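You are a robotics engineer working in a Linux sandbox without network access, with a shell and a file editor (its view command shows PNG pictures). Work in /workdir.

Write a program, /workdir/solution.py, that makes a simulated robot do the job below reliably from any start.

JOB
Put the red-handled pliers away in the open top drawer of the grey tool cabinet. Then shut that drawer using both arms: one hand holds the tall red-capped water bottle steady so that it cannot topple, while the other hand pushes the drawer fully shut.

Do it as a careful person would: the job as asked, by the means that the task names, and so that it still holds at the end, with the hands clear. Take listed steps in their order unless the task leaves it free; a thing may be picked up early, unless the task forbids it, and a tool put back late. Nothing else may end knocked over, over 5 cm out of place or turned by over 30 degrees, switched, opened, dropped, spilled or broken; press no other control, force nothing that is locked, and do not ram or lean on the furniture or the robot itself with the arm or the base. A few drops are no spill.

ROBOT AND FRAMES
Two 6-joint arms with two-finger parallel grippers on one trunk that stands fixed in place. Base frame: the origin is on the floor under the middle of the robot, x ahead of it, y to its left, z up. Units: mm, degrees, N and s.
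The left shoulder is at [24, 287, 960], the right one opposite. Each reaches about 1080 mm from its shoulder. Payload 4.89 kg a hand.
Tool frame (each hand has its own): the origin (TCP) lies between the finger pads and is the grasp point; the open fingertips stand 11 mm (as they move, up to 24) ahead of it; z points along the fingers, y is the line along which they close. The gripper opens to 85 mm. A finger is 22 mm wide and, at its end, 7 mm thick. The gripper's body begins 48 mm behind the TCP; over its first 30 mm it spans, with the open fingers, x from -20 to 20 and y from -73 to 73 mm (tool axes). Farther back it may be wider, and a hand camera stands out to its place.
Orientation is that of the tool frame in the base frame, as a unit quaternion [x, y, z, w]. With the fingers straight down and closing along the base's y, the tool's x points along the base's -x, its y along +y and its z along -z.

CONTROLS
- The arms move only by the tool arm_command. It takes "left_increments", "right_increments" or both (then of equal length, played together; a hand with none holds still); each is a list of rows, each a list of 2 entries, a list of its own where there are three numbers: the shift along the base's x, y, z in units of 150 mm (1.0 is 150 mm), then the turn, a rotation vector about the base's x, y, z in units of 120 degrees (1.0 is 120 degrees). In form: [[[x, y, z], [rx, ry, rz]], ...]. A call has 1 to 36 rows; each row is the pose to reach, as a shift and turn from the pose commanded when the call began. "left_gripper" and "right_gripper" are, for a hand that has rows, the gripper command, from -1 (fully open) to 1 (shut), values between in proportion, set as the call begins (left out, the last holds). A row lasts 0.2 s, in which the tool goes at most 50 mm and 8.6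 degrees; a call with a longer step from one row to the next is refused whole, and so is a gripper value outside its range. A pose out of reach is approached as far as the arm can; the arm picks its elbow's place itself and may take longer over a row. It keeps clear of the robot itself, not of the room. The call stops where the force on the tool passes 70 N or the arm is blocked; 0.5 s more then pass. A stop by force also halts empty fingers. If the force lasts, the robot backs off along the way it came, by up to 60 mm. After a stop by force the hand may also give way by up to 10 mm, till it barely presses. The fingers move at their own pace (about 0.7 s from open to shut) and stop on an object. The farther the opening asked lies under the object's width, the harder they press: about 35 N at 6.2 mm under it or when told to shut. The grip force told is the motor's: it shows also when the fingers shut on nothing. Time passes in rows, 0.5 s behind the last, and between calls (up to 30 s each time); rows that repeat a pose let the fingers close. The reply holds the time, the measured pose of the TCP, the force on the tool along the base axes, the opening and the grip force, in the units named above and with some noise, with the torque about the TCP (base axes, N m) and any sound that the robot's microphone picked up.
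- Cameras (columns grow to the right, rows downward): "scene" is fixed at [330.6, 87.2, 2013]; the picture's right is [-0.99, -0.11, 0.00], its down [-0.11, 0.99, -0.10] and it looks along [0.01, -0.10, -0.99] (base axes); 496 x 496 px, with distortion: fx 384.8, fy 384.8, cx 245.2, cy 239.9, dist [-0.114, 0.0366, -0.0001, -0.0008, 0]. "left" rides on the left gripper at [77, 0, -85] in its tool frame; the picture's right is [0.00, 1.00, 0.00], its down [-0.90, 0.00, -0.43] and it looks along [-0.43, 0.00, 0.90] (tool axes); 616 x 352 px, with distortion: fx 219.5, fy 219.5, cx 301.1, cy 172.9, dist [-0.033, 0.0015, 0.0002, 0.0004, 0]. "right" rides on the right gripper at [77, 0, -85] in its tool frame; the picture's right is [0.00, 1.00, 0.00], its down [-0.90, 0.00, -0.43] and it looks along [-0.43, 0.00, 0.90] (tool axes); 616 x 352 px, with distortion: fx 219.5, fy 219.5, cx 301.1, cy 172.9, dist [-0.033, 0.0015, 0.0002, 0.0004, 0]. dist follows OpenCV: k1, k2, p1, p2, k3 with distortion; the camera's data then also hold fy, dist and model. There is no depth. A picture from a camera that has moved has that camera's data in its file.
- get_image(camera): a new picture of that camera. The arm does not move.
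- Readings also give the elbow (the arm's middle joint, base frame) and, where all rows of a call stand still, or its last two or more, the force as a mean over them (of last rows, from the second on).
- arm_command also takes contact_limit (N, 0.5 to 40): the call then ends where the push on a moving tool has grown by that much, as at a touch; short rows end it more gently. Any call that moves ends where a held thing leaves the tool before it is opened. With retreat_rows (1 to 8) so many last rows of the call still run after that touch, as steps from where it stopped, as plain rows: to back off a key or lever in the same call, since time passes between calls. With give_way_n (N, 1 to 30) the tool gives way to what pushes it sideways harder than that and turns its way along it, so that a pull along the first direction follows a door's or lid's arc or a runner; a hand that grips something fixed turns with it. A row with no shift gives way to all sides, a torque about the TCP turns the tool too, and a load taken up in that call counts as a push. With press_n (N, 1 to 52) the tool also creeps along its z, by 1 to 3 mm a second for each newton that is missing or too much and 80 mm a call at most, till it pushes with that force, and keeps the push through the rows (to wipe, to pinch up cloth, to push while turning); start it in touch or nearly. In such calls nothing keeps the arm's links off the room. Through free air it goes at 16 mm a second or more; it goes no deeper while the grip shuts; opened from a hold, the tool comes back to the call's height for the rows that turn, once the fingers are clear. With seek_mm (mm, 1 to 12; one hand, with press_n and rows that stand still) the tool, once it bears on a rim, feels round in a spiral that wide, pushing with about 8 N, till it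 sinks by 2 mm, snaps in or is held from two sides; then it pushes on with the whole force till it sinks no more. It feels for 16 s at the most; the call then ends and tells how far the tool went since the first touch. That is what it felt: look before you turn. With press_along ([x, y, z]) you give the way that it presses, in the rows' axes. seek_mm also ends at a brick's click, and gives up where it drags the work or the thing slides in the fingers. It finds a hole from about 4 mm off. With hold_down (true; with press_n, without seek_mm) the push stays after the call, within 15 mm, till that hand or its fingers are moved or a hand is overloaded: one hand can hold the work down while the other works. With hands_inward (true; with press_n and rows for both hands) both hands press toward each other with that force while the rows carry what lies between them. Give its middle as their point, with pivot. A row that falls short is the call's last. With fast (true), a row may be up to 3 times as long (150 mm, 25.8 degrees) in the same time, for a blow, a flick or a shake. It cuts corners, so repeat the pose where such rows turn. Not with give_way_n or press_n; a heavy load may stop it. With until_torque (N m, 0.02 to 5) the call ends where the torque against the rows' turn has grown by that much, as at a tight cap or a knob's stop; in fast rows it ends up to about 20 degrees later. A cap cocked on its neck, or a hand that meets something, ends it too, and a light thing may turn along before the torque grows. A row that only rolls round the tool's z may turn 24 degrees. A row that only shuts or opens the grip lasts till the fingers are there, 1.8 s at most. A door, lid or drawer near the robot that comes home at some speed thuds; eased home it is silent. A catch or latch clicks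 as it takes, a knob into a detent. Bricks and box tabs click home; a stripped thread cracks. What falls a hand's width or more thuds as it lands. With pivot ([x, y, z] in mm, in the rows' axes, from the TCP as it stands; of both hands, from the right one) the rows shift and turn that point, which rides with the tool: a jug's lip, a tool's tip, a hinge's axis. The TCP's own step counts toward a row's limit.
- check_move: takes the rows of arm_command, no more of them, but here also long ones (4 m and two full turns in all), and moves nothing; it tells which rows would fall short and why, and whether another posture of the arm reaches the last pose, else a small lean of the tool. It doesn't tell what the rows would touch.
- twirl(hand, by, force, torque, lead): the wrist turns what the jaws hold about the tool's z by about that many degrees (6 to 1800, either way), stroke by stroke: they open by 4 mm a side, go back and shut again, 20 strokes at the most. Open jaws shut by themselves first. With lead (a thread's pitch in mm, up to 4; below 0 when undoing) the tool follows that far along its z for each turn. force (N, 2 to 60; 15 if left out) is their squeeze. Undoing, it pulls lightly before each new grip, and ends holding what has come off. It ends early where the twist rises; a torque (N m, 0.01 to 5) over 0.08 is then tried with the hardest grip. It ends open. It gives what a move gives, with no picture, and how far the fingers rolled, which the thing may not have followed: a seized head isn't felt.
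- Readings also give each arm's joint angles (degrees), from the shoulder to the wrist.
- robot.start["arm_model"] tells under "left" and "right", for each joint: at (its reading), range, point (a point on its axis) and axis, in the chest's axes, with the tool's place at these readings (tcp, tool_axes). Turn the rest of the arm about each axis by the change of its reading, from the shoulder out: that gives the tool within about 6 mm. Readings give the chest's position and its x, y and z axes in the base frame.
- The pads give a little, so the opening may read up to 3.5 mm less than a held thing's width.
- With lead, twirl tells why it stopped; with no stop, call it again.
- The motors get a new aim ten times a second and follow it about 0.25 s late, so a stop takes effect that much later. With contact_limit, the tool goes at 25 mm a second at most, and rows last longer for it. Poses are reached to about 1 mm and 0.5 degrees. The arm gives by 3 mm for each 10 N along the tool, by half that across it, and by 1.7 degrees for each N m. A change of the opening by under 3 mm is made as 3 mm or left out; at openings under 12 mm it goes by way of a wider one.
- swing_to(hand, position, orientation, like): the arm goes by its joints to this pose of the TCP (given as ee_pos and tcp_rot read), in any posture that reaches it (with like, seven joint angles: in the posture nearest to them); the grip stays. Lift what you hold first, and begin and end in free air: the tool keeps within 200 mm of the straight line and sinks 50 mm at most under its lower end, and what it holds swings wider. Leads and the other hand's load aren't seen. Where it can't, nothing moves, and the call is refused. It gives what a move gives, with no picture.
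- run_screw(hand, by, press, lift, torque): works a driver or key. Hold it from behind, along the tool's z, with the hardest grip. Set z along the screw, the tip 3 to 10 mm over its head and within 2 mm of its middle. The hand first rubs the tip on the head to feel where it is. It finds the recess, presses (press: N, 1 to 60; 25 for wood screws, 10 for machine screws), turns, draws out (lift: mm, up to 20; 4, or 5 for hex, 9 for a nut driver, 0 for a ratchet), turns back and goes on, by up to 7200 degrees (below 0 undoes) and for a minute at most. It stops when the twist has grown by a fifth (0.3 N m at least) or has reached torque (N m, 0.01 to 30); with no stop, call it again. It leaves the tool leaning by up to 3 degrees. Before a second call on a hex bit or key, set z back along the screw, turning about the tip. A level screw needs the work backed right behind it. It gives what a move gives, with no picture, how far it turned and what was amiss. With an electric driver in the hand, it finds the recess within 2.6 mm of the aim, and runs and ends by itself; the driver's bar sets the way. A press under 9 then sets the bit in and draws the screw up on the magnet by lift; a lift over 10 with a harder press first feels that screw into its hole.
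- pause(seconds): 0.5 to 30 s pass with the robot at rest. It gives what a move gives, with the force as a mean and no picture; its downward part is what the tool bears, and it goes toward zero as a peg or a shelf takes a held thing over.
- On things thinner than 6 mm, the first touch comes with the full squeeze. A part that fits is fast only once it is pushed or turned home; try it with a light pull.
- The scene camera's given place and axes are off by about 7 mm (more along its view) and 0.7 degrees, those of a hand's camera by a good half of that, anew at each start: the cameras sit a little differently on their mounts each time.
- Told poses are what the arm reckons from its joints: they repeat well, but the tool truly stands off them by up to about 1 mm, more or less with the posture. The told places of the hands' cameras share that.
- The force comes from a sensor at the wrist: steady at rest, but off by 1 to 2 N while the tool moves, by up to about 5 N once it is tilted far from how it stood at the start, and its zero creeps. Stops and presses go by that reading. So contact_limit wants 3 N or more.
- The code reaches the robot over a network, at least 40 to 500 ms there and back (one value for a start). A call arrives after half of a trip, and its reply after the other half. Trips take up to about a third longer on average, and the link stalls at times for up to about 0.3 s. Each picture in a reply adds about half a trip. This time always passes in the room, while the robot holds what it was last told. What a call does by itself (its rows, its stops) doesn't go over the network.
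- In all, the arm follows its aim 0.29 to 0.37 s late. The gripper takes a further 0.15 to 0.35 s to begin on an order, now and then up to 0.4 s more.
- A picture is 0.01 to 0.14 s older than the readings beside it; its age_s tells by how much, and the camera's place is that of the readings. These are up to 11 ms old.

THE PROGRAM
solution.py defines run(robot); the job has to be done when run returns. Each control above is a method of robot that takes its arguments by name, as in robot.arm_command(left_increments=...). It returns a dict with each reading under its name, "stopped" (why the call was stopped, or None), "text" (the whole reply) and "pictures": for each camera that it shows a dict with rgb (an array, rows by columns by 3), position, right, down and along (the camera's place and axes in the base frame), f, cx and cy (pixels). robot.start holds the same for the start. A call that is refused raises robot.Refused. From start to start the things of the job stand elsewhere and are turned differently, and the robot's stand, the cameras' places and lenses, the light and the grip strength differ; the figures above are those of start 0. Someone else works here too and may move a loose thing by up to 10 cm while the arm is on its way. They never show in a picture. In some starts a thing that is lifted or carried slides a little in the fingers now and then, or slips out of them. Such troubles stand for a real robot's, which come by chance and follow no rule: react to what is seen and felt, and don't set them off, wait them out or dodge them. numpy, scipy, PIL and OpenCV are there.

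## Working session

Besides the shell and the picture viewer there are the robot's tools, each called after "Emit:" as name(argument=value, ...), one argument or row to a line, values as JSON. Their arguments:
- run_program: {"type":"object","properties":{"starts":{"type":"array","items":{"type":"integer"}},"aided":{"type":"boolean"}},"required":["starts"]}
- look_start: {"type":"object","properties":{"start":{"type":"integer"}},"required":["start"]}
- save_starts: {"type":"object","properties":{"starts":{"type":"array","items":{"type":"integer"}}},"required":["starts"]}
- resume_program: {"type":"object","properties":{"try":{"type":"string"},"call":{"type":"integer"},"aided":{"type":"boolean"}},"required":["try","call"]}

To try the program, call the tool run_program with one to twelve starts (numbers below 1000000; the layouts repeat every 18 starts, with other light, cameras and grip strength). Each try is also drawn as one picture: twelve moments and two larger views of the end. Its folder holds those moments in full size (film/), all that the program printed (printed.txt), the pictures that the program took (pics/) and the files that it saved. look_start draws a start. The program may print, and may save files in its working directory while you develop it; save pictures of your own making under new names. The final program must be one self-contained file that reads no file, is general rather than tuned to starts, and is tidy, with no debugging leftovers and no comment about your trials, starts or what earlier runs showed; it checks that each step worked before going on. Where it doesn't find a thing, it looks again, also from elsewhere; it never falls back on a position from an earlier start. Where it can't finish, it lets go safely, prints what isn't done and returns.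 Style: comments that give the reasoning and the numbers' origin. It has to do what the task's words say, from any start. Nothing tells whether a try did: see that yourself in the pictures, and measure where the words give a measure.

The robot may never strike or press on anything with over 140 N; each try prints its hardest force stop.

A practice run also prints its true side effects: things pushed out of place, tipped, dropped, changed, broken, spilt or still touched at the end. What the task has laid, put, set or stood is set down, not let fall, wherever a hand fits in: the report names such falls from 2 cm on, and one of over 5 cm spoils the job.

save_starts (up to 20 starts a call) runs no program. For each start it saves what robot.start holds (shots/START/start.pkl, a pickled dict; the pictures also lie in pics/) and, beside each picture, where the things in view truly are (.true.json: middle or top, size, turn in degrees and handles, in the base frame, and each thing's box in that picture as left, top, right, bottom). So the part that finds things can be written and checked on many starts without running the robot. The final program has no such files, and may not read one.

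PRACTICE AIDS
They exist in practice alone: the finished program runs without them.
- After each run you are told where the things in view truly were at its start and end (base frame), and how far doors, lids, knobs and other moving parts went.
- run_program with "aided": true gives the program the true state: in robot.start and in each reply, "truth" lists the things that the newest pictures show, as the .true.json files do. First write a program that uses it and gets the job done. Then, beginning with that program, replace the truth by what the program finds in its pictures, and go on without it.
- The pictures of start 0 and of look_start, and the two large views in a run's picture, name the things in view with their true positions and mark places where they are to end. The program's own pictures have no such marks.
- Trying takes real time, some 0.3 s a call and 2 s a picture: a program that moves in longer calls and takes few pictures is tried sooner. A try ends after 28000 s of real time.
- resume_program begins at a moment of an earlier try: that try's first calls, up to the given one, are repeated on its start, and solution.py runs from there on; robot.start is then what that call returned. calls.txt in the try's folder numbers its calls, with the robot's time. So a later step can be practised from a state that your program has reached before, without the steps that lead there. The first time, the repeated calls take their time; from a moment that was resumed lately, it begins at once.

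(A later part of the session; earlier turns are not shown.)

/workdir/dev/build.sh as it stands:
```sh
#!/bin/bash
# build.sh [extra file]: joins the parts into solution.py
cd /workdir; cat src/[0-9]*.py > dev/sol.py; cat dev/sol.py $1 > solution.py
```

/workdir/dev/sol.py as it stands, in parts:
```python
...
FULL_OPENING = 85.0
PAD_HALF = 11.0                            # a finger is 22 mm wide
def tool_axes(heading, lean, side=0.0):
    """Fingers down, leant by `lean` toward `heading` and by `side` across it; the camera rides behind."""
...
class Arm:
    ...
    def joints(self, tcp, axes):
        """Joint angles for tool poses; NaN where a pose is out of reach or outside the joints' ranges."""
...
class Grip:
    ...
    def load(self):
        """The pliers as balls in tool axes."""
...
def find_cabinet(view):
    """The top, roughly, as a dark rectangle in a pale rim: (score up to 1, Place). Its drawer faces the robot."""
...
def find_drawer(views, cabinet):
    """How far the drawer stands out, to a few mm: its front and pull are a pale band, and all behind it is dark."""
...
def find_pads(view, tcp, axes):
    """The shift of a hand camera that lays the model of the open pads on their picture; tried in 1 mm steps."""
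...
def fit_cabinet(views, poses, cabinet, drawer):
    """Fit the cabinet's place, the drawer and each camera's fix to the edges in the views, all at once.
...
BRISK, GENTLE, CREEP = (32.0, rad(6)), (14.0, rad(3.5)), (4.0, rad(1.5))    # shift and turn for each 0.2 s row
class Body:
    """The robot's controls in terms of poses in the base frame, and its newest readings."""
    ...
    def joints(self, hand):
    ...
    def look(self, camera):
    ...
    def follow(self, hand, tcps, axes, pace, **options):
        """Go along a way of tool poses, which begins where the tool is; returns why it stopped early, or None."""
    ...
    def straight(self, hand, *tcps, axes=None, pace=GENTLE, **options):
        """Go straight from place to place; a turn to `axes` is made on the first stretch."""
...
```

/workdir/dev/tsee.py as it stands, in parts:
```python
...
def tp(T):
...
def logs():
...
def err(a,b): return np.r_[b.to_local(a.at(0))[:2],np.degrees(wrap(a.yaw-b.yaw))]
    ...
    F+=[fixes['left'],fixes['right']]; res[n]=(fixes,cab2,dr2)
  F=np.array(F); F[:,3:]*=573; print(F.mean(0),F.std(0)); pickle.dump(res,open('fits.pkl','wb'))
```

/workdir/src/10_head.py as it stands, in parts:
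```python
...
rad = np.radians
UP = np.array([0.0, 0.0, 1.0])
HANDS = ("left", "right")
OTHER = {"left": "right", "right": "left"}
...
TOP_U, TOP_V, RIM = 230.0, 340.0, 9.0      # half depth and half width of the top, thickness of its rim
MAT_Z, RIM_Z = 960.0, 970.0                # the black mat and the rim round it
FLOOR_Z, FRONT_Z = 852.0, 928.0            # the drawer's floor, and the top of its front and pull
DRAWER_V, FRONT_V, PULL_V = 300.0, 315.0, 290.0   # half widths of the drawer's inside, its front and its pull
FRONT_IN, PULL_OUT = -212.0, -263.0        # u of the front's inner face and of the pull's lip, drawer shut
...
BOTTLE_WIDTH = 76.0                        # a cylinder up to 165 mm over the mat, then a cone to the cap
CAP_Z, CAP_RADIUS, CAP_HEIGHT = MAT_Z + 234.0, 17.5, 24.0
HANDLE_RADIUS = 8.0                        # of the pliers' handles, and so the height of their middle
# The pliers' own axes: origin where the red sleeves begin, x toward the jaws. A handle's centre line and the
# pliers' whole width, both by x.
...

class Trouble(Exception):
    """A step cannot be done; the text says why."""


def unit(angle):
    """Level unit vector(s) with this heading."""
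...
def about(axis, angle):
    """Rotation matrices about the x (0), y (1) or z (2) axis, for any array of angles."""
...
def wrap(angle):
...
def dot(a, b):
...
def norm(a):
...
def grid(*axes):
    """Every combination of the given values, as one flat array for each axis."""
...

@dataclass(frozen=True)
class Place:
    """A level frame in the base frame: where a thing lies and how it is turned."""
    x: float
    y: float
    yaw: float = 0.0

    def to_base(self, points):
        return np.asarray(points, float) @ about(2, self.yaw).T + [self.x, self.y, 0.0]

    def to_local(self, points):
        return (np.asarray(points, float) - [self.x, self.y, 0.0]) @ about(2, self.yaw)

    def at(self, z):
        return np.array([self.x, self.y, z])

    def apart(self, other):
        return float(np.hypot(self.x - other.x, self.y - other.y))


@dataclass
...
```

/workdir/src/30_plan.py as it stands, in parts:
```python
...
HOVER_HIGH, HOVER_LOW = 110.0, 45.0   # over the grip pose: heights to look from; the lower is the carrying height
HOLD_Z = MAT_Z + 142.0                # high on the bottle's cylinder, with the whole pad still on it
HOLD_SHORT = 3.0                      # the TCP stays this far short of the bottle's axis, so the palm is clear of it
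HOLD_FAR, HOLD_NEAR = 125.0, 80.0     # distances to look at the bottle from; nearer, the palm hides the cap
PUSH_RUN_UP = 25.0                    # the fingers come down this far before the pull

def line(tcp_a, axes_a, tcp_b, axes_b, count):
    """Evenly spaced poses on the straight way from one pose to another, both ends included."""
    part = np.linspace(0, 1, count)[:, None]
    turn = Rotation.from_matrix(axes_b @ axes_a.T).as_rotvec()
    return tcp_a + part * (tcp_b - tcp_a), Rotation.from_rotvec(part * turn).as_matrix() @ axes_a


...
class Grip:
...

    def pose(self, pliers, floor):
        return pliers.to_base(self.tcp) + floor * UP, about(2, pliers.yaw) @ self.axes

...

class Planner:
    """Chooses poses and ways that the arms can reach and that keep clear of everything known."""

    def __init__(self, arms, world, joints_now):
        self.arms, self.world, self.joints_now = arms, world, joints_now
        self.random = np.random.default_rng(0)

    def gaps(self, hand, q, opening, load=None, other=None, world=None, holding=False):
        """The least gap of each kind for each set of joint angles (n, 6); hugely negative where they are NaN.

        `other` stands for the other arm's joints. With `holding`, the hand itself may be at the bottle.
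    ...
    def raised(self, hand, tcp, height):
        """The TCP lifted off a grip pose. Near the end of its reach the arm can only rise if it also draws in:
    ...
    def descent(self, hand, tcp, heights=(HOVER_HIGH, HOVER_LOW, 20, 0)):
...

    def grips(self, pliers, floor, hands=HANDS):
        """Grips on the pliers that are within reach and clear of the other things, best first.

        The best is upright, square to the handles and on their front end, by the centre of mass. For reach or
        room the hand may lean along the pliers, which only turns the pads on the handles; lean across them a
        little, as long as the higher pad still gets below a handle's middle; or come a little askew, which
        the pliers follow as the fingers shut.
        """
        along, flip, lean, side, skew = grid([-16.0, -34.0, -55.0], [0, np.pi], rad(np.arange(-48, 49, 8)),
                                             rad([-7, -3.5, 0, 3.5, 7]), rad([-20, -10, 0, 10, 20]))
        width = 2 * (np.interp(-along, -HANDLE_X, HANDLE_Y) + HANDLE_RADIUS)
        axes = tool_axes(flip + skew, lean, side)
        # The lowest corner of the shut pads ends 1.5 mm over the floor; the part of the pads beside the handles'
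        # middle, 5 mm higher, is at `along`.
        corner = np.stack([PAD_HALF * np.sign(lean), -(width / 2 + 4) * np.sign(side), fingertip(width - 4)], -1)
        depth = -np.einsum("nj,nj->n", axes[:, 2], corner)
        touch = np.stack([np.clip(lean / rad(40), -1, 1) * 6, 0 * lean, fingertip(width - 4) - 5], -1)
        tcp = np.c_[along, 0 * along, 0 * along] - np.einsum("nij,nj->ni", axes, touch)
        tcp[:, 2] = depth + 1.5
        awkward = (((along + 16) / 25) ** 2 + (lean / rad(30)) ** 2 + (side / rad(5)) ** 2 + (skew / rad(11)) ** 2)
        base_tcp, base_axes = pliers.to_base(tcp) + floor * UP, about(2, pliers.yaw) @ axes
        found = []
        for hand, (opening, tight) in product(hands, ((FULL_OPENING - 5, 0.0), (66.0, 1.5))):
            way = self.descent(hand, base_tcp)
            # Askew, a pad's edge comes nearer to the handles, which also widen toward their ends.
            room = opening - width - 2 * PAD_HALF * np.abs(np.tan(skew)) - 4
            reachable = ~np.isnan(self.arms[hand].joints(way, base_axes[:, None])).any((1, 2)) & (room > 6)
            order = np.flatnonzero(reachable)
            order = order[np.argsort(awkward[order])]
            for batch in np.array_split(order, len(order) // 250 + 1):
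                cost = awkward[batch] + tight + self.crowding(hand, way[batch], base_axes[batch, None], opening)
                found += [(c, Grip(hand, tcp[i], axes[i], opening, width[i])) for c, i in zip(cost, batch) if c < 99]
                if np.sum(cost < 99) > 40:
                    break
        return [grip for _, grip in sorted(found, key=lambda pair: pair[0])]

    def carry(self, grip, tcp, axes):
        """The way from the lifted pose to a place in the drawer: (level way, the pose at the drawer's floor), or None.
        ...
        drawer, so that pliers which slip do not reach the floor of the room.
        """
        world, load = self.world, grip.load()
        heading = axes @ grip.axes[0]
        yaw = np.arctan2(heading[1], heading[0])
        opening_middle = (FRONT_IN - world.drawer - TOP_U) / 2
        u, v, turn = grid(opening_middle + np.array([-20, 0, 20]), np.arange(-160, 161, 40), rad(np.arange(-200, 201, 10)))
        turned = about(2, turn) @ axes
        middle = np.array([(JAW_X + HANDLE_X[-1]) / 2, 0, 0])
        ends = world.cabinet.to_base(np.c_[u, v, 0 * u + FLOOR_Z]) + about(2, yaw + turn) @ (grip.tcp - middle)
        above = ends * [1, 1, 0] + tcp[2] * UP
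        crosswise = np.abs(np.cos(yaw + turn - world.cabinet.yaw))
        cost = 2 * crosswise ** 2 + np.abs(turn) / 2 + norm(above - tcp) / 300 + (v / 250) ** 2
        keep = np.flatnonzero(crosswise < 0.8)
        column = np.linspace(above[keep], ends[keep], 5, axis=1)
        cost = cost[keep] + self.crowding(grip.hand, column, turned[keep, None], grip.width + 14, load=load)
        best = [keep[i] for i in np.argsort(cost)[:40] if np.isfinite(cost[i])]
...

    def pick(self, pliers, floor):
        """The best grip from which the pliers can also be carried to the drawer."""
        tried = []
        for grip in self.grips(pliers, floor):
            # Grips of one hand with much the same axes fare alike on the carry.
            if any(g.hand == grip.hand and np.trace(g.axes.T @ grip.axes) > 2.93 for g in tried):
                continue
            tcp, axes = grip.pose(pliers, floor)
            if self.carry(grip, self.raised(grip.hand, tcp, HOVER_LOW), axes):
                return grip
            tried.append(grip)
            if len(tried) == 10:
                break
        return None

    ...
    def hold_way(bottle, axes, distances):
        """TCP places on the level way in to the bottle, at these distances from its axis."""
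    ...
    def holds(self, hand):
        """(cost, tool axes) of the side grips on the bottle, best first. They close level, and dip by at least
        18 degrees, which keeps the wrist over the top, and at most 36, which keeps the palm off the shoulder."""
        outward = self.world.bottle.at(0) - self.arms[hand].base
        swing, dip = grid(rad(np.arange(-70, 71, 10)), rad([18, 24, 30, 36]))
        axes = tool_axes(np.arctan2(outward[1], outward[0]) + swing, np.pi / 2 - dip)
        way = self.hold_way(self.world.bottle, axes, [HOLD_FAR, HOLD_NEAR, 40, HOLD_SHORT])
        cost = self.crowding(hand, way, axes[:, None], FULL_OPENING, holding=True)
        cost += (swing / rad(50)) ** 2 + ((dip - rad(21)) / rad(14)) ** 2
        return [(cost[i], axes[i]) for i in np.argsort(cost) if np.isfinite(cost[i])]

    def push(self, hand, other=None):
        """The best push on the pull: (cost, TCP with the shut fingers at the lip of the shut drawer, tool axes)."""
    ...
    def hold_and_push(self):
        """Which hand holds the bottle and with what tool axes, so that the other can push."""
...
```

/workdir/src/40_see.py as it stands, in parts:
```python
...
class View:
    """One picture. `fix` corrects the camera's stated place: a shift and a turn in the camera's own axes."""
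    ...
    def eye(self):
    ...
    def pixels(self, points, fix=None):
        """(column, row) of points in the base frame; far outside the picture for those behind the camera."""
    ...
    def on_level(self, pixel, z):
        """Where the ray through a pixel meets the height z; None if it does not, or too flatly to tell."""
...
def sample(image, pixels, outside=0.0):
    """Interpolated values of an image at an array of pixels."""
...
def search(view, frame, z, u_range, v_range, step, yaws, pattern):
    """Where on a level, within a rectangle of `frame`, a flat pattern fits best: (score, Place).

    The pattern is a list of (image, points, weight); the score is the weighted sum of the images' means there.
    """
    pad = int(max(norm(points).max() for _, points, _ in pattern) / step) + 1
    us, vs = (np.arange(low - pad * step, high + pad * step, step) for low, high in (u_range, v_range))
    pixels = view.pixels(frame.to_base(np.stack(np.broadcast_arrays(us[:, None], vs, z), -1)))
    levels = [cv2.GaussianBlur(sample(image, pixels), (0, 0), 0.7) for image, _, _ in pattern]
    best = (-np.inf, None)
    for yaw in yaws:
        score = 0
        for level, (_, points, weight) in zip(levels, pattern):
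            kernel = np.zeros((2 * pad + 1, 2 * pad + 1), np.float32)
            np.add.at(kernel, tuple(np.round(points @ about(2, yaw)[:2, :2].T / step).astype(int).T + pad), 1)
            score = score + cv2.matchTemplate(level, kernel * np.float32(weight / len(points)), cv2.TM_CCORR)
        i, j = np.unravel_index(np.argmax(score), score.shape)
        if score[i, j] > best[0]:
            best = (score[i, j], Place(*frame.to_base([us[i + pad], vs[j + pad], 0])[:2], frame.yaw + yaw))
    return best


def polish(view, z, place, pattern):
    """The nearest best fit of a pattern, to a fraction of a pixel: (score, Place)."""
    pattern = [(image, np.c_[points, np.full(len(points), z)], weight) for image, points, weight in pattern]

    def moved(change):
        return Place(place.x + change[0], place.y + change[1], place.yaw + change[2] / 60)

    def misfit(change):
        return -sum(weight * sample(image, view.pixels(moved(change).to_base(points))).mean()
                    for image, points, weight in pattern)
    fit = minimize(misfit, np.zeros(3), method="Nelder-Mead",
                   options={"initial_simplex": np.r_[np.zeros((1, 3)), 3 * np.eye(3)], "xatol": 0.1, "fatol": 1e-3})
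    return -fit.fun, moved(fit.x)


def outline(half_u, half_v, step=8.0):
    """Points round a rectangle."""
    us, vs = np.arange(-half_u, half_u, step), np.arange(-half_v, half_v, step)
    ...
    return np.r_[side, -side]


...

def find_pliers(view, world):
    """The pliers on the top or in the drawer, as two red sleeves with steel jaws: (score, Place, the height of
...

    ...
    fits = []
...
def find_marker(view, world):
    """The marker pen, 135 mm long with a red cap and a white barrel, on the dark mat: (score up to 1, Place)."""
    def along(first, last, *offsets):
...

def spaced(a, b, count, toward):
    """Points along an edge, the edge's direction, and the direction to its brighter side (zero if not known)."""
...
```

View /tmp/a.png

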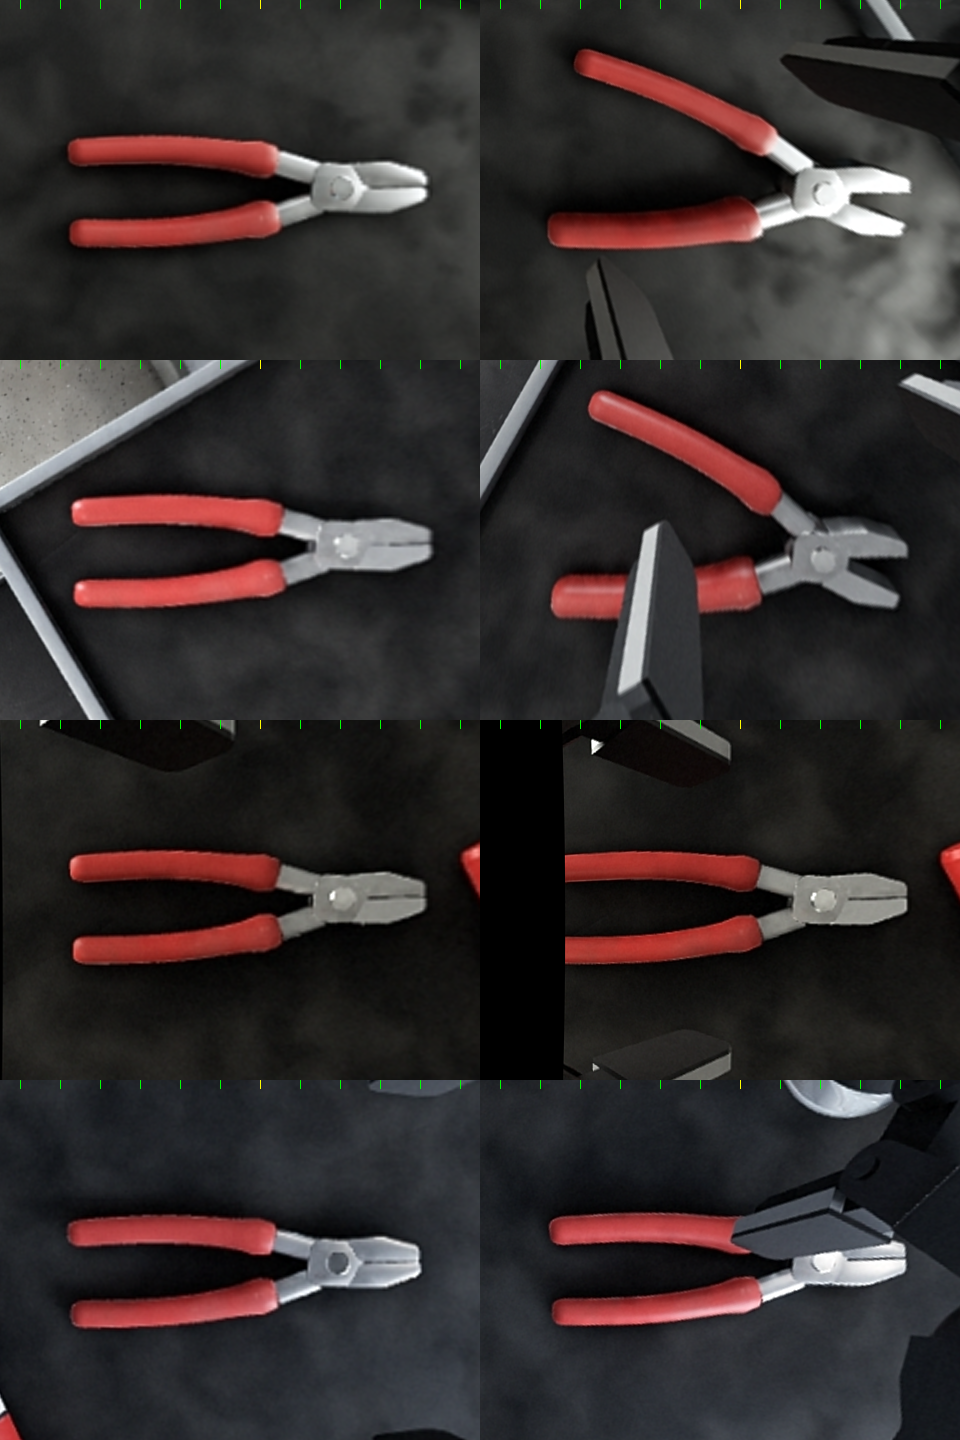

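```bash
cd /workdir; python - <<'E'
import re
def sub(path, old, new):
    s=open(path).read(); assert s.count(old)==1,(path,old[:40],s.count(old)); open(path,'w').write(s.replace(old,new))
def between(path,a,b,new):
    s=open(path).read(); i=s.index(a); j=s.index(b,i) if b else len(s); open(path,'w').write(s[:i]+new+s[j:])
between('src/10_head.py',"# The pliers' own axes","\n\nclass Trouble",'''# The pliers' own axes: origin at the rivet, x toward the jaws. The centre line of a red handle when they are shut,
# from its rear end to its front end, and the tip of the jaws.
HANDLE_X = np.array([-137.0, -112.0, -88.0, -72.0, -56.0, -38.0, -32.0])
HANDLE_Y = np.array([19.8, 20.7, 20.4, 19.4, 17.6, 14.7, 13.7])
JAW_X = 43.0
''')
sub('src/10_head.py','''@dataclass
class World:''','''@dataclass(frozen=True)
class Pliers:
    """Where the pliers lie, the height of what they lie on, and how far they gape: their hinge is loose."""
    place: Place
    floor: float
    spread: float = 0.0

    def same(self, other, shift, turn):
        return (self.floor == other.floor and self.place.apart(other.place) < shift
                and abs(wrap(self.place.yaw - other.place.yaw)) + abs(self.spread - other.spread) / 2 < turn)


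def both_halves(points, spread):
    """Points (x, y) of the half of the shut pliers whose handle is at +y, and their mirror images, at this spread."""
    half = np.asarray(points, float) @ about(2, -spread / 2)[:2, :2].T
    return np.r_[half, half * [1, -1]]


@dataclass
class World:''')
between('src/40_see.py','def polish(','def outline(','')
between('src/40_see.py','def find_pliers(','def spaced(','''def pliers_pattern(view):
    """One half of the pliers: a red sleeve with nothing red round it, and pale steel on a dark ground."""
    def handle(xs, offsets):
        xs, offsets = grid(xs, offsets)
        return np.c_[xs, np.interp(xs, HANDLE_X, HANDLE_Y) + offsets]
    rear, front = HANDLE_X[[0, -1]]
    sleeve = np.arange(rear + 4, front - 2, 7)
    steel = [(-26, 11), (-20, 9), (-8, 5), (0, 7), (8, -6), (16, -8), (24, -7), (32, -6), (JAW_X - 4, -4)]
    ground = [(-22, 19), (0, 20), (12, -20), (24, -19), (36, -16), (JAW_X + 5, -4), (JAW_X + 9, -4)]
    # The sleeve's ends are small, but they alone fix the place along the pliers, so they get a weight of their own.
    return [(view.red, handle(sleeve, [-4, 0, 4]), 0.55), (view.red, handle(sleeve, [-11.5, 11.5]), -0.55),
            (view.red, handle([rear + 3, front - 3], [-3, 0, 3]), 0.15),
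            (view.red, np.r_[handle([rear - 3, front + 3], [-3, 0, 3]), steel], -0.35),
            (view.pale, np.array(steel), 0.3), (view.pale, np.array(ground), -0.3)]


def find_pliers(view, world):
    """The pliers on the top or in the drawer: (score up to 1, Pliers)."""
    half = pliers_pattern(view)

    def pattern(spread):
        return [(image, both_halves(points, spread), weight) for image, points, weight in half]

    def misfit(values, floor):
        """Values are x, y, yaw and spread. What lies outside the picture does not count, up to a half."""
        place, total = Place(*values[:3]), 0.0
        for image, points, weight in pattern(values[3]):
            points = place.to_base(np.c_[points, np.full(len(points), floor + HANDLE_RADIUS)])
            seen = sample(image, view.pixels(points), np.nan)
            total -= weight * np.nansum(seen) / max(np.sum(~np.isnan(seen)), len(seen) / 2)
        return total

    areas = [(MAT_Z, (-TOP_U, TOP_U), (-TOP_V, TOP_V))]
    if world.drawer > 60:
        areas.append((FLOOR_Z, (FRONT_IN - world.drawer, -TOP_U + 40), (-DRAWER_V, DRAWER_V)))
    starts = []
    for (floor, us, vs), spread in product(areas, rad([0, 9, 18, 27])):
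        score, place = search(view, world.cabinet, floor + HANDLE_RADIUS, us, vs, 3.0, rad(np.arange(0, 360, 5)),
                              pattern(spread))
        starts.append((score, np.array([place.x, place.y, place.yaw, spread]), floor))
    fits = []
    for _, values, floor in sorted(starts, key=lambda start: -start[0])[:3]:
        simplex = values + np.r_[np.zeros((1, 4)), np.diag([3, 3, 0.04, 0.06])]
        fit = minimize(misfit, values, (floor,), "Nelder-Mead",
                       options={"initial_simplex": simplex, "xatol": 0.1, "fatol": 1e-3})
        fits.append((-fit.fun, Pliers(Place(*fit.x[:3]), floor, max(fit.x[3], 0.0))))
    return max(fits, key=lambda fit: fit[0])


def find_marker(view, world, pliers):
    """The marker pen, 135 mm long with a red cap and a white barrel, on the dark mat: (score up to 1, Place).

    A handle and the jaws of the pliers look much like it, so the pliers are blanked out.
    """
    def along(first, last, *offsets):
        return np.array(list(product(np.arange(first, last, 6.0), offsets)))
    rest = np.ones_like(view.red)
    if pliers:
        corners = both_halves([(HANDLE_X[0] - 5, 32), (HANDLE_X[3], 32), (JAW_X + 5, -12)], pliers.spread)
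        corners = view.pixels(pliers.place.to_base(np.c_[corners, np.full(6, pliers.floor + HANDLE_RADIUS)]))
        cv2.fillConvexPoly(rest, cv2.convexHull(np.round(corners).astype(np.int32)), 0)
    red, pale = view.red * rest, view.pale * rest
    pattern = [(red, along(24, 64, -3, 3), 0.5), (pale, along(-54, 14, -3, 3), 0.5),
               (np.maximum(red, pale), along(-60, 64, -17, 17), -0.8)]
    return search(view, world.cabinet, MAT_Z + 9, (-TOP_U, TOP_U), (-TOP_V, TOP_V), 2.5, rad(np.arange(0, 360, 4)), pattern)


def find_bottle(view, world):
    """The upright bottle, by the red patch that best matches its cap's outline: (overlap up to 1, Place)."""
    ring = CAP_RADIUS * unit(np.linspace(0, 2 * np.pi, 24, endpoint=False))

    def drawn(centre):
        """The cap as it would show; seen from below, the neck covers its underside."""
        top, bottom = (np.round(16 * view.pixels(centre + ring + rise * UP)).astype(np.int32)
                       for rise in (CAP_HEIGHT / 2, -CAP_HEIGHT / 2))
        mask = cv2.fillConvexPoly(np.zeros(view.red.shape, np.uint8), cv2.convexHull(np.r_[top, bottom]), 1, shift=4)
        return cv2.fillConvexPoly(mask, bottom, int(view.eye()[2] > CAP_Z), shift=4) > 0

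    def on_top(pixel):
        centre = view.on_level(pixel, CAP_Z)
        inside = centre is not None and np.all(np.abs(world.cabinet.to_local(centre)[:2]) < (TOP_U, TOP_V))
        return centre if inside else None

    # Closing the mask fills the highlights on the cap's ribs.
    red = cv2.morphologyEx((view.red > 0.4).astype(np.uint8), cv2.MORPH_CLOSE, np.ones((3, 5)))
    count, labels, stats, middles = cv2.connectedComponentsWithStats(red)
    best = (0.0, None)
    for patch in np.flatnonzero(stats[1:, cv2.CC_STAT_AREA] > 25) + 1:
        centre = on_top(middles[patch])
        # In perspective the outline's middle is not the picture of the cap's middle; two rounds settle that.
        for _ in range(2):
            shown = np.argwhere(drawn(centre))[:, ::-1] if centre is not None else ()
            centre = on_top(view.pixels(centre) + middles[patch] - shown.mean(0)) if len(shown) else None
        if centre is not None:
            model, seen = drawn(centre), labels == patch
            overlap = np.sum(model & seen) / np.sum(model | seen)
            if overlap > best[0]:
                best = (overlap, Place(*centre[:2]))
    return best


''')
E
dev/build.sh; cd dev; cat > tthings.py <<'E'
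from tsee import *
from multiprocessing import Pool
res=pickle.load(open('fits.pkl','rb'))
def rv(T):
    p=tp(T); o=p.to_base([41,-3.5,0]); return Place(o[0],o[1],p.yaw+rad(1.3))
def one(a):
    n,log=a; E=[]
    fixes,cab,dr=res[n]; w=World(cab,dr); T={}
    for l in log: 
        for t in l[4]: T.setdefault(t['name'],t)
    for tag,c,p,pose,tr in log:
        T.update({t['name']:t for t in tr}); v=View(c,p,fixes[c]); key=tag+('S' if c=='scene' else 'H')
        if tag in('park','high','low') and 'p' in sys.argv[1]:
            t=time.time(); sc,pl=find_pliers(v,w); t=time.time()-t
            E.append(('pl '+key,np.r_[n,sc,err(replace(pl.place,yaw=pl.place.yaw+pl.spread/2),rv(T)),np.degrees(pl.spread),t]))
            if 'marker pen' in T and c=='scene':
                m=T['marker pen']; sc,mk=find_marker(v,w,pl); E.append(('mk '+key,np.r_[n,sc,err(mk,Place(*m['centre'][:2],rad(m['yaw'])))]))
        sc,b=find_bottle(v,w); B=np.array(T['lid']['centre']); d=B-v.eye()
        E.append(('bo '+key,np.r_[n,sc,err(Place(b.x,b.y,np.arctan2(d[1],d[0])),Place(*B[:2],np.arctan2(d[1],d[0]))) if b else [np.nan]*3]))
    return E
cv2.setNumThreads(1)
E={}
with Pool() as P:
    for e in P.map(one,list(logs())):
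        for k,v in e: E.setdefault(k,[]).append(v)
np.set_printoptions(precision=2)
for k in sorted(E):
    A=np.array(E[k]); ok=np.hypot(A[:,2],A[:,3])<15; ok&=np.abs(A[:,4])<10
    if ok.any(): print(k,ok.sum(),'score min %.2f med %.2f'%(A[ok,1].min(),np.median(A[ok,1])),'mean',A[ok,2:].mean(0),'sd',A[ok,2:].std(0),'max',np.abs(A[ok,2:]-A[ok,2:].mean(0)).max(0))
    print('      bad',[(int(a[0]),round(float(a[1]),2)) for a in A[~ok] if a[1]>0.3])
E
nproc; time python tthings.py p
```

```text
2
bo farH 18 score min 0.75 med 0.79 mean [ 5.15 -0.03  0.  ] sd [1.93 0.63 0.  ] max [4.08 1.16 0.  ]
      bad []
      bad []
bo highS 15 score min 0.83 med 0.91 mean [0.9  0.55 0.  ] sd [1.94 1.75 0.  ] max [3.73 3.3  0.  ]
      bad [(3, 0.56), (6, 0.59), (8, 0.64)]
      bad []
bo nearH 18 score min 0.78 med 0.81 mean [ 4.58 -0.04  0.  ] sd [1.51 0.78 0.  ] max [3.79 1.74 0.  ]
      bad []
bo parkH 24 score min 0.24 med 0.71 mean [-5.54 -1.29  0.  ] sd [4.02 3.08 0.  ] max [10.85 11.32  0.  ]
      bad [(3, 0.36), (3, 0.41)]
bo parkS 18 score min 0.82 med 0.91 mean [0.72 0.44 0.  ] sd [1.81 1.73 0.  ] max [3.06 3.51 0.  ]
      bad []
mk highS 16 score min 0.47 med 0.96 mean [ 2.38  0.97 -1.23] sd [3.23 1.91 2.12] max [11.19  4.41  4.77]
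      bad [(0, 0.75), (33, 0.45)]
mk parkS 18 score min 0.88 med 0.96 mean [ 1.29  0.6  -0.43] sd [1.75 1.89 1.93] max [3.14 4.78 2.52]
      bad []
pl highH 18 score min 0.73 med 0.96 mean [-0.64  1.75  0.44  0.19  3.06] sd [2.19 1.87 0.96 0.29 0.11] max [5.31 6.37 2.75 0.69 0.23]
      bad []
pl highS 15 score min 0.32 med 0.53 mean [-2.59  2.68  1.93  1.87  3.11] sd [1.75 2.04 2.02 3.38 0.13] max [ 3.9   5.16  5.65 11.08  0.36]
      bad [(30, 0.39), (33, 0.35)]
pl lowH 18 score min 0.58 med 0.92 mean [-0.85  1.46  0.38  2.98  3.05] sd [3.01 2.27 0.91 7.65 0.14] max [ 9.39  5.56  2.26 25.45  0.28]
      bad []
pl parkH 27 score min 0.33 med 0.49 mean [-3.56  1.76  2.46  5.26  3.07] sd [5.2  5.58 3.97 5.12 0.12] max [10.5   9.92  7.61 11.9   0.27]
      bad [(4, 0.41), (5, 0.45), (31, 0.3), (31, 0.4)]
pl parkS 18 score min 0.57 med 0.78 mean [-2.86  1.97  0.74  0.4   3.12] sd [1.57 2.35 0.92 0.38 0.12] max [3.09 5.71 2.94 0.91 0.23]
      bad []
real	2m52.376s
user	5m38.727s
sys	0m0.334s
```

```bash
cd /workdir; python - <<'E'
def sub(path, old, new):
    s=open(path).read(); assert s.count(old)==1,(path,old[:40],s.count(old)); open(path,'w').write(s.replace(old,new))
sub('src/40_see.py','''    levels = [cv2.GaussianBlur(sample(image, pixels), (0, 0), 0.7) for image, _, _ in pattern]
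    best = (-np.inf, None)
    for yaw in yaws:
        score = 0
        for level, (_, points, weight) in zip(levels, pattern):
            kernel = np.zeros((2 * pad + 1, 2 * pad + 1), np.float32)
            np.add.at(kernel, tuple(np.round(points @ about(2, yaw)[:2, :2].T / step).astype(int).T + pad), 1)
            score = score + cv2.matchTemplate(level, kernel * np.float32(weight / len(points)), cv2.TM_CCORR)
''','''    levels = {id(image): cv2.GaussianBlur(sample(image, pixels), (0, 0), 0.7) for image, _, _ in pattern}
    best = (-np.inf, None)
    for yaw, turn in zip(yaws, about(2, yaws)[:, :2, :2]):
        kernels = {key: np.zeros((2 * pad + 1, 2 * pad + 1), np.float32) for key in levels}
        for image, points, weight in pattern:
            cells = np.round(points @ turn.T / step).astype(int) + pad
            np.add.at(kernels[id(image)], tuple(cells.T), weight / len(points))
        score = sum(cv2.matchTemplate(levels[key], kernels[key], cv2.TM_CCORR) for key in levels)
''')
E
cd dev; python - <<'E'
from common import *
for i in (0,5,9): 
    s,T=load(i); print(T['lid'],T['deionized water bottle'])
print([ (load(i)[0]['left_ee_pos'],load(i)[0]['right_ee_pos']) for i in range(0,18,3)])
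A=np.array([[load(i)[0]['left_ee_pos'],load(i)[0]['right_ee_pos']] for i in range(18)]); print(A.min(0),A.max(0))
E
for z in 231.5; do sed -i "s/CAP_HEIGHT = MAT_Z + [0-9.]*, 17.5, [0-9.]*/CAP_HEIGHT = MAT_Z + $z, 17.5, 22.0/" ../src/10_head.py; ./build.sh; python tthings.py b; done
```

```text
{'name': 'lid', 'centre': [685.0, -201.0, 1195.0], 'size': [35.0, 35.0, 22.0], 'yaw': 121.0, 'tilt': 0, 'foot_top_z': [1184.0, 1206.0], 'box': [377, 333, 393, 344]} {'name': 'deionized water bottle', 'centre': [685.0, -201.0, 1081.0], 'size': [76.0, 76.0, 243.0], 'yaw': 121.0, 'tilt': 0, 'foot_top_z': [960.0, 1203.0], 'box': [324, 204, 392, 337]}
{'name': 'lid', 'centre': [716.0, -221.0, 1195.0], 'size': [35.0, 35.0, 22.0], 'yaw': 16.0, 'tilt': 0, 'foot_top_z': [1184.0, 1206.0]} {'name': 'deionized water bottle', 'centre': [716.0, -221.0, 1081.0], 'size': [76.0, 76.0, 243.0], 'yaw': 16.0, 'tilt': 0, 'foot_top_z': [960.0, 1203.0], 'box': [253, 248, 294, 322]}
{'name': 'lid', 'centre': [780.0, -444.0, 1195.0], 'size': [35.0, 35.0, 22.0], 'yaw': 52.0, 'tilt': 0, 'foot_top_z': [1184.0, 1206.0]} {'name': 'deionized water bottle', 'centre': [780.0, -444.0, 1081.0], 'size': [76.0, 76.0, 243.0], 'yaw': 52.0, 'tilt': 0, 'foot_top_z': [960.0, 1203.0], 'box': [201, 257, 265, 367]}
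[([438.7, 179.7, 1243.7], [483.0, -284.1, 1235.3]), ([520.2, 208.6, 1207.8], [479.9, -289.6, 1223.5]), ([364.9, 132.5, 1268.8], [525.0, -282.8, 1213.4]), ([466.6, 84.8, 1192.0], [455.3, -326.2, 1231.9]), ([507.1, 238.4, 1204.9], [449.2, -153.5, 1216.1]), ([436.8, 184.1, 1256.9], [454.7, -135.8, 1212.5])]
[[ 364.3   84.8 1191.2]
 [ 348.3 -326.2 1194.5]] [[ 520.2  246.  1297.1]
 [ 527.8 -134.3 1293.2]]
bo farH 18 score min 0.72 med 0.75 mean [ 1.26 -0.06  0.  ] sd [1.95 0.64 0.  ] max [4.31 1.13 0.  ]
      bad []
      bad []
bo highS 15 score min 0.83 med 0.91 mean [2.06 0.56 0.  ] sd [1.83 1.74 0.  ] max [3.67 3.55 0.  ]
      bad [(3, 0.56), (6, 0.59), (8, 0.64)]
      bad []
bo nearH 18 score min 0.73 med 0.76 mean [ 1.42 -0.02  0.  ] sd [1.56 0.79 0.  ] max [3.75 1.62 0.  ]
      bad []
bo parkH 23 score min 0.27 med 0.72 mean [ 3.92 -1.34  0.  ] sd [4.66 3.28 0.  ] max [ 9.13 11.78  0.  ]
      bad [(3, 0.4), (3, 0.44), (33, 0.87)]
bo parkS 18 score min 0.84 med 0.90 mean [1.89 0.42 0.  ] sd [1.71 1.73 0.  ] max [3.43 3.53 0.  ]
      bad []
```

```bash
cd /workdir/dev; for zh in "232.0 27.0" "232.5 25.0"; do set -- $zh; sed -i "s/CAP_HEIGHT = MAT_Z + [0-9.]*, 17.5, [0-9.]*/CAP_HEIGHT = MAT_Z + $1, 17.5, $2/" ../src/10_head.py; ./build.sh; python tthings.py b | grep -v 'bad \[\]'; done
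```

```text
bo farH 18 score min 0.74 med 0.81 mean [ 1.89 -0.03  0.  ] sd [2.01 0.67 0.  ] max [4.09 1.3  0.  ]
bo highS 15 score min 0.82 med 0.93 mean [1.73 0.57 0.  ] sd [1.85 1.75 0.  ] max [3.43 3.42 0.  ]
      bad [(3, 0.55), (6, 0.58), (8, 0.63)]
bo nearH 18 score min 0.74 med 0.82 mean [ 1.91 -0.05  0.  ] sd [1.57 0.78 0.  ] max [3.91 1.6  0.  ]
bo parkH 24 score min 0.23 med 0.68 mean [ 2.2  -1.28  0.  ] sd [5.1  3.19 0.  ] max [11.64 11.87  0.  ]
      bad [(3, 0.34), (3, 0.39)]
bo parkS 18 score min 0.82 med 0.92 mean [1.55 0.43 0.  ] sd [1.74 1.69 0.  ] max [3.58 3.4  0.  ]
bo farH 18 score min 0.75 med 0.81 mean [ 2.74 -0.03  0.  ] sd [2.   0.69 0.  ] max [4.3  1.17 0.  ]
bo highS 15 score min 0.82 med 0.91 mean [1.56 0.54 0.  ] sd [1.92 1.73 0.  ] max [3.53 3.25 0.  ]
      bad [(3, 0.56), (6, 0.58), (8, 0.63)]
bo nearH 18 score min 0.76 med 0.82 mean [ 2.64 -0.05  0.  ] sd [1.56 0.81 0.  ] max [3.97 1.75 0.  ]
bo parkH 24 score min 0.24 med 0.71 mean [ 0.61 -1.32  0.  ] sd [4.89 3.14 0.  ] max [11.88 11.51  0.  ]
      bad [(3, 0.35), (3, 0.4)]
bo parkS 18 score min 0.82 med 0.91 mean [1.35 0.44 0.  ] sd [1.78 1.68 0.  ] max [3.48 3.33 0.  ]
```

```bash
cd /workdir; sed -i "s/CAP_HEIGHT = MAT_Z + [0-9.]*, 17.5, [0-9.]*/CAP_HEIGHT = MAT_Z + 231.5, 17.5, 26.0/" src/10_head.py
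cat > dev/ed.py <<'E'
def sub(path, old, new):
    path='/workdir/src/'+path; s=open(path).read(); assert s.count(old)==1,(path,old[:60],s.count(old)); open(path,'w').write(s.replace(old,new))
def between(path,a,b,new):
    path='/workdir/src/'+path; s=open(path).read(); assert s.count(a)==1,(a,s.count(a)); i=s.index(a); j=s.index(b,i) if b else len(s); open(path,'w').write(s[:i]+new+s[j:])
E
cd dev; python - <<'E'
from ed import *
P='30_plan.py'
between(P,'def line(','@dataclass\nclass Grip','')
sub(P,"HOLD_SHORT = 3.0 ","HOLD_SHORT = 6.0 ")
between(P,'    def pose(self, pliers, floor):','\n\nclass Planner','''    def pose(self, pliers):
        return pliers.place.to_base(self.tcp) + pliers.floor * UP, about(2, pliers.place.yaw) @ self.axes

    def load(self):
        """The shut pliers as balls in tool axes."""
        points = both_halves(np.r_[np.c_[HANDLE_X + 4, HANDLE_Y], [(-10, 5), (10, -5), (JAW_X - 7, 0)]], 0)
        radii = np.full(len(points), HANDLE_RADIUS)
        return np.c_[(np.c_[points, radii] - self.tcp) @ self.axes, radii]
''')
sub(P,"def grips(self, pliers, floor, hands=HANDS):","def grips(self, pliers):")
sub(P,"grid([-16.0, -34.0, -55.0], [0, np.pi]","grid([-31.0, -38.0, -48.0, -66.0, -87.0], [0, np.pi]")
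sub(P,"        width = 2 * (np.interp(-along, -HANDLE_X, HANDLE_Y) + HANDLE_RADIUS)\n",
'''        # The handles widen toward the rear, so the pads' rear edges meet them first, shut or gaping.
        rear = along - PAD_HALF / np.cos(lean)
        width = 2 * (np.interp(rear, HANDLE_X, HANDLE_Y) + HANDLE_RADIUS)
        gaping = both_halves(np.c_[HANDLE_X, HANDLE_Y], pliers.spread)[:len(HANDLE_X)]
        gape = 2 * (np.interp(rear - 2, *gaping.T) + HANDLE_RADIUS)
''')
sub(P,"(((along + 16) / 25) ** 2 +","(((along + 48) / 25) ** 2 +")
sub(P,"pliers.to_base(tcp) + floor * UP, about(2, pliers.yaw) @ axes","pliers.place.to_base(tcp) + pliers.floor * UP, about(2, pliers.place.yaw) @ axes")
sub(P,"product(hands, ((FULL_OPENING - 5, 0.0), (66.0, 1.5)))","product(HANDS, ((FULL_OPENING, 0.0), (68.0, 1.5)))")
sub(P,'''            # Askew, a pad's edge comes nearer to the handles, which also widen toward their ends.
            room = opening - width - 2 * PAD_HALF * np.abs(np.tan(skew)) - 4
''','''            room = opening - gape - 2 * PAD_HALF * np.abs(np.tan(skew))      # askew, a pad's edge comes nearer
''')
sub(P,"(room > 6)","(room > 8)")
sub(P,'''            order = order[np.argsort(awkward[order])]
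''','''            own = awkward + tight + (np.maximum(22 - room, 0) / 10) ** 2
            order = order[np.argsort(own[order])]
''')
sub(P,"cost = awkward[batch] + tight + self.crowding","cost = own[batch] + self.crowding")
sub(P,"(JAW_X + HANDLE_X[-1]) / 2","(JAW_X + HANDLE_X[0]) / 2")
sub(P,"def pick(self, pliers, floor):","def pick(self, pliers):")
sub(P,"self.grips(pliers, floor):","self.grips(pliers):")
sub(P,"grip.pose(pliers, floor)","grip.pose(pliers)")
sub(P,'''        cost += (swing / rad(50)) ** 2 + ((dip - rad(21)) / rad(14)) ** 2
''','''        cost += (swing / rad(50)) ** 2 + ((dip - rad(21)) / rad(14)) ** 2 + (norm(outward[:2]) / 600) ** 2
''')
E
cat > ../src/60_job.py <<'E'


# ---------------------------------------------------------------------------------------------------------------
# The job
# ---------------------------------------------------------------------------------------------------------------

ATTEMPTS = 8
TOUCH = 6.0            # N: well over the force sensor's 2 N of error, and harmless to anything here
PRESS_DOWN = 10.0      # N: also levels pliers that have tipped in the fingers
# Least scores that count as found; things that only look alike stay well under them.
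PLIERS_SCORE, MARKER_SCORE, CAP_OVERLAP = 0.5, 0.8, 0.7


class Job:
    def __init__(self, robot):
        self.body, self.world = Body(robot), World()
        self.planner = Planner(self.body.arms, self.world, self.body.joints)
        self.not_done = ["putting the pliers into the drawer", "shutting the drawer"]

    def move(self, hand, *tcps, **options):
        """A straight move that is not meant to touch anything."""
        stopped = self.body.straight(hand, *tcps, **options)
        if stopped:
            raise Trouble(f"the {hand} arm stopped: {stopped}")

    def travel(self, hand, tcp, axes):
        """Take an empty hand to a pose by a free way."""
        arm = self.body.arms[hand]
        if norm(self.body.pose(hand)[0] - tcp) > 2 or np.trace(self.body.pose(hand)[1].T @ axes) < 2.999:
            way = self.planner.travel(hand, arm.joints(tcp, axes), self.body.width(hand))
            stopped = self.body.follow(hand, *arm.pose(way), BRISK)
            if stopped:
                raise Trouble(f"the {hand} arm stopped on its way: {stopped}")

    def parked(self, hand):
        """Drawn back and higher than the bottle, so that all three cameras see the top and the drawer."""
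        side = self.body.arms[hand].side
        return np.array([340.0, -240.0 * side, 1290.0]), tool_axes(side * rad(15), rad(25))

    def park(self, *hands):
        for hand in hands:
            self.travel(hand, *self.parked(hand))
            if self.body.width(hand) < FULL_OPENING - 1:
                self.body.grip(hand, FULL_OPENING)

    # Looking

    def begin(self):
        """Nothing is known yet, so the hands first rise over the bottle's height and only then draw back."""
        for hand in HANDS:
            (tcp, _), (goal, axes) = self.body.pose(hand), self.parked(hand)
            self.move(hand, np.r_[tcp[:2], goal[2]])
            self.move(hand, goal, axes=axes, pace=BRISK)
        views = [self.body.look(camera) for camera in ("scene",) + HANDS]
        poses = [None] + [self.body.pose(hand) for hand in HANDS]
        for view, pose in zip(views[1:], poses[1:]):
            view.fix[:3] = find_pads(view, *pose)
        score, cabinet = find_cabinet(views[0])
        self.world.cabinet, self.world.drawer, shares = fit_cabinet(views, poses, cabinet, find_drawer(views, cabinet))
        print("cabinet", score, shares, self.world.drawer)

    def notice(self, view, pliers):
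        """Bring the bottle and the marker up to date from a scene view; returns whether either has moved."""
        moved = False
        for name, (score, place), least in (("bottle", find_bottle(view, self.world), CAP_OVERLAP),
                                            ("marker", find_marker(view, self.world, pliers), MARKER_SCORE)):
            known = getattr(self.world, name)
            if score > least and (known is None or known.apart(place) > 10):
                setattr(self.world, name, place)
                moved = True
        return moved

    def pliers_in(self, view):
        score, pliers = find_pliers(view, self.world)
        print("pliers", view.camera, round(score, 2), np.round([pliers.place.x, pliers.place.y, np.degrees(pliers.place.yaw), pliers.floor, np.degrees(pliers.spread)], 1))
        return pliers if score > PLIERS_SCORE else None

    def survey(self):
        self.park(*HANDS)
        view = self.body.look("scene")
        pliers = self.pliers_in(view)
        self.notice(view, pliers)
        if not pliers or not self.world.bottle:
            raise Trouble("not found")
        return pliers

    # The pliers

    def take(self, pliers):
        """Grip the pliers and lift them; returns the grip, or None if they were not where they had been seen."""
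        grip = self.planner.pick(pliers)
        if not grip:
            raise Trouble("the pliers lie where no hand can take them")
        hand, body = grip.hand, self.body
        print("grip", hand, grip.tcp.round(1), grip.axes.round(2).tolist(), grip.opening, grip.width)
        if grip.opening < FULL_OPENING:
            body.grip(hand, grip.opening)
        tcp, axes = grip.pose(pliers)
        self.travel(hand, self.planner.raised(hand, tcp, HOVER_HIGH), axes)
        for heights in ([HOVER_LOW], [20, 0]):
            seen = self.pliers_in(body.look(hand))
            if not seen or not seen.same(pliers, 12, rad(8)):
                break
            pliers = seen
            tcp, axes = grip.pose(pliers)
            if heights[-1] == 0:
                self.move(hand, self.planner.raised(hand, tcp, HOVER_LOW), axes=axes)
            stopped = body.straight(hand, *self.planner.descent(hand, tcp, heights), axes=axes, contact_limit=TOUCH)
            print("down", stopped, body.pose(hand)[0] - tcp, body.readings[f"{hand}_contact_force"])
            if stopped and body.pose(hand)[0][2] > tcp[2] + 3:
                break
        else:
            width = body.grip(hand, 0)
            print("width", width, body.readings[f"{hand}_contact_force"], body.readings[f"{hand}_grip_force"])
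            seen = self.pliers_in(body.look(hand))
            if abs(width - grip.width) < 9 and seen and seen.place.apart(pliers.place) < 25:
                tcp, axes = body.pose(hand)
                grip = replace(grip, tcp=seen.place.to_local(tcp) - seen.floor * UP, width=width,
                               axes=about(2, -seen.place.yaw) @ axes)
                stopped = body.straight(hand, *self.planner.descent(hand, tcp, [20, HOVER_LOW]))
                print("lift", stopped, body.width(hand), body.readings[f"{hand}_contact_force"], body.readings[f"{hand}_moment"])
                if not stopped and abs(body.width(hand) - width) < 8:
                    return grip
            body.grip(hand, grip.opening)
        self.rise(hand, tcp)
        return None

    def rise(self, hand, tcp):
        """Back up the way by which the hand came down to the grip pose `tcp`."""
        high = self.body.pose(hand)[0][2] - tcp[2]
        heights = [height for height in (20, HOVER_LOW, HOVER_HIGH) if height > high + 2]
        if heights:
            self.move(hand, *self.planner.descent(hand, tcp, heights))

    def lay(self, grip):
        """Carry the pliers to the drawer, set them down and let go; returns whether they were held to the end."""
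        hand, body = grip.hand, self.body
        plan = self.planner.carry(grip, *body.pose(hand))
        if not plan:
            raise Trouble("there is no way from here to the drawer")
        way, axes, end = plan
        stopped = body.follow(hand, way, axes, GENTLE)
        print("carry", stopped, body.width(hand), body.readings[f"{hand}_contact_force"], body.readings[f"{hand}_moment"])
        if not stopped:
            body.look(hand)
            stopped = body.straight(hand, end + 30 * UP)
            print("lower", stopped, body.width(hand))
        if not stopped:
            stopped = body.straight(hand, end - 5 * UP, pace=CREEP, contact_limit=PRESS_DOWN)
            print("set", stopped, body.pose(hand)[0] - end, body.width(hand), body.readings[f"{hand}_contact_force"])
        body.grip(hand, grip.width + 14)
        tcp = body.pose(hand)[0]
        self.move(hand, np.r_[tcp[:2], way[-1][2]])
        seen = self.pliers_in(body.look(hand))
        return bool(seen) and seen.floor == FLOOR_Z

    def put_pliers_away(self):
        for _ in range(ATTEMPTS):
            grip = self.take(self.survey())
            if grip and self.lay(grip):
                return
        raise Trouble("the pliers could not be brought into the drawer")

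    # The bottle and the drawer

    def hold(self, hand, axes):
        body, world = self.body, self.world
        self.travel(hand, self.planner.hold_way(world.bottle, axes, [HOLD_FAR])[0], axes)
        for distance in (HOLD_NEAR, HOLD_SHORT):
            overlap, seen = find_bottle(body.look(hand), world)
            print("bottle", overlap, seen, world.bottle)
            if overlap < 0.6 or seen.apart(world.bottle) > 15:
                return False
            world.bottle = seen
            way = self.planner.hold_way(world.bottle, axes, [HOLD_NEAR, distance])
            self.move(hand, way[0])
            if distance < HOLD_NEAR:
                stopped = body.straight(hand, way[1], contact_limit=4)
                print("in", stopped, body.pose(hand)[0] - way[1], body.readings[f"{hand}_contact_force"])
        width = body.grip(hand, BOTTLE_WIDTH - 10)
        print("width", width, body.readings[f"{hand}_contact_force"], body.readings[f"{hand}_grip_force"])
        return abs(width - BOTTLE_WIDTH) < 5

    def shut_drawer(self):
        body, world = self.body, self.world
        self.park(*HANDS)
        self.notice(body.look("scene"), None)
        holder, axes = self.planner.hold_and_push()
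        pusher = OTHER[holder]
        if not self.hold(holder, axes):
            raise Trouble("no hold")
        cost, home, push_axes = self.planner.push(pusher)
        inward = unit(world.cabinet.yaw)
        start = home - (world.drawer + PUSH_RUN_UP) * inward
        body.grip(pusher, 0)
        self.travel(pusher, start + 70 * UP, push_axes)
        self.move(pusher, start, contact_limit=TOUCH)
        for goal in (-120, -40, -20, -10, -5, 0, 6):
            stopped = body.straight(pusher, home + goal * inward, contact_limit=25)
            print("push", goal, stopped, dot(body.pose(pusher)[0] - home, inward), body.readings[f"{pusher}_contact_force"], body.readings[f"{holder}_contact_force"], body.readings["text"][-150:] if goal > -6 else "")
        body.look("scene")
        tcp = body.pose(pusher)[0]
        self.move(pusher, tcp - 30 * inward, tcp - 40 * inward + 110 * UP)
        body.grip(holder, FULL_OPENING)
        self.move(holder, self.planner.hold_way(world.bottle, axes, [HOLD_FAR])[0])
        world.drawer = 0
        self.park(pusher, holder)
        print(find_drawer([body.look(camera) for camera in ("scene",) + HANDS], world.cabinet))


def run(robot):
    job = Job(robot)
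    try:
        job.begin()
        job.put_pliers_away()
        job.shut_drawer()
    except Trouble as trouble:
        print("Not done:", trouble)
E
./build.sh; python -c "import sol"
```

```text
(no output)
```

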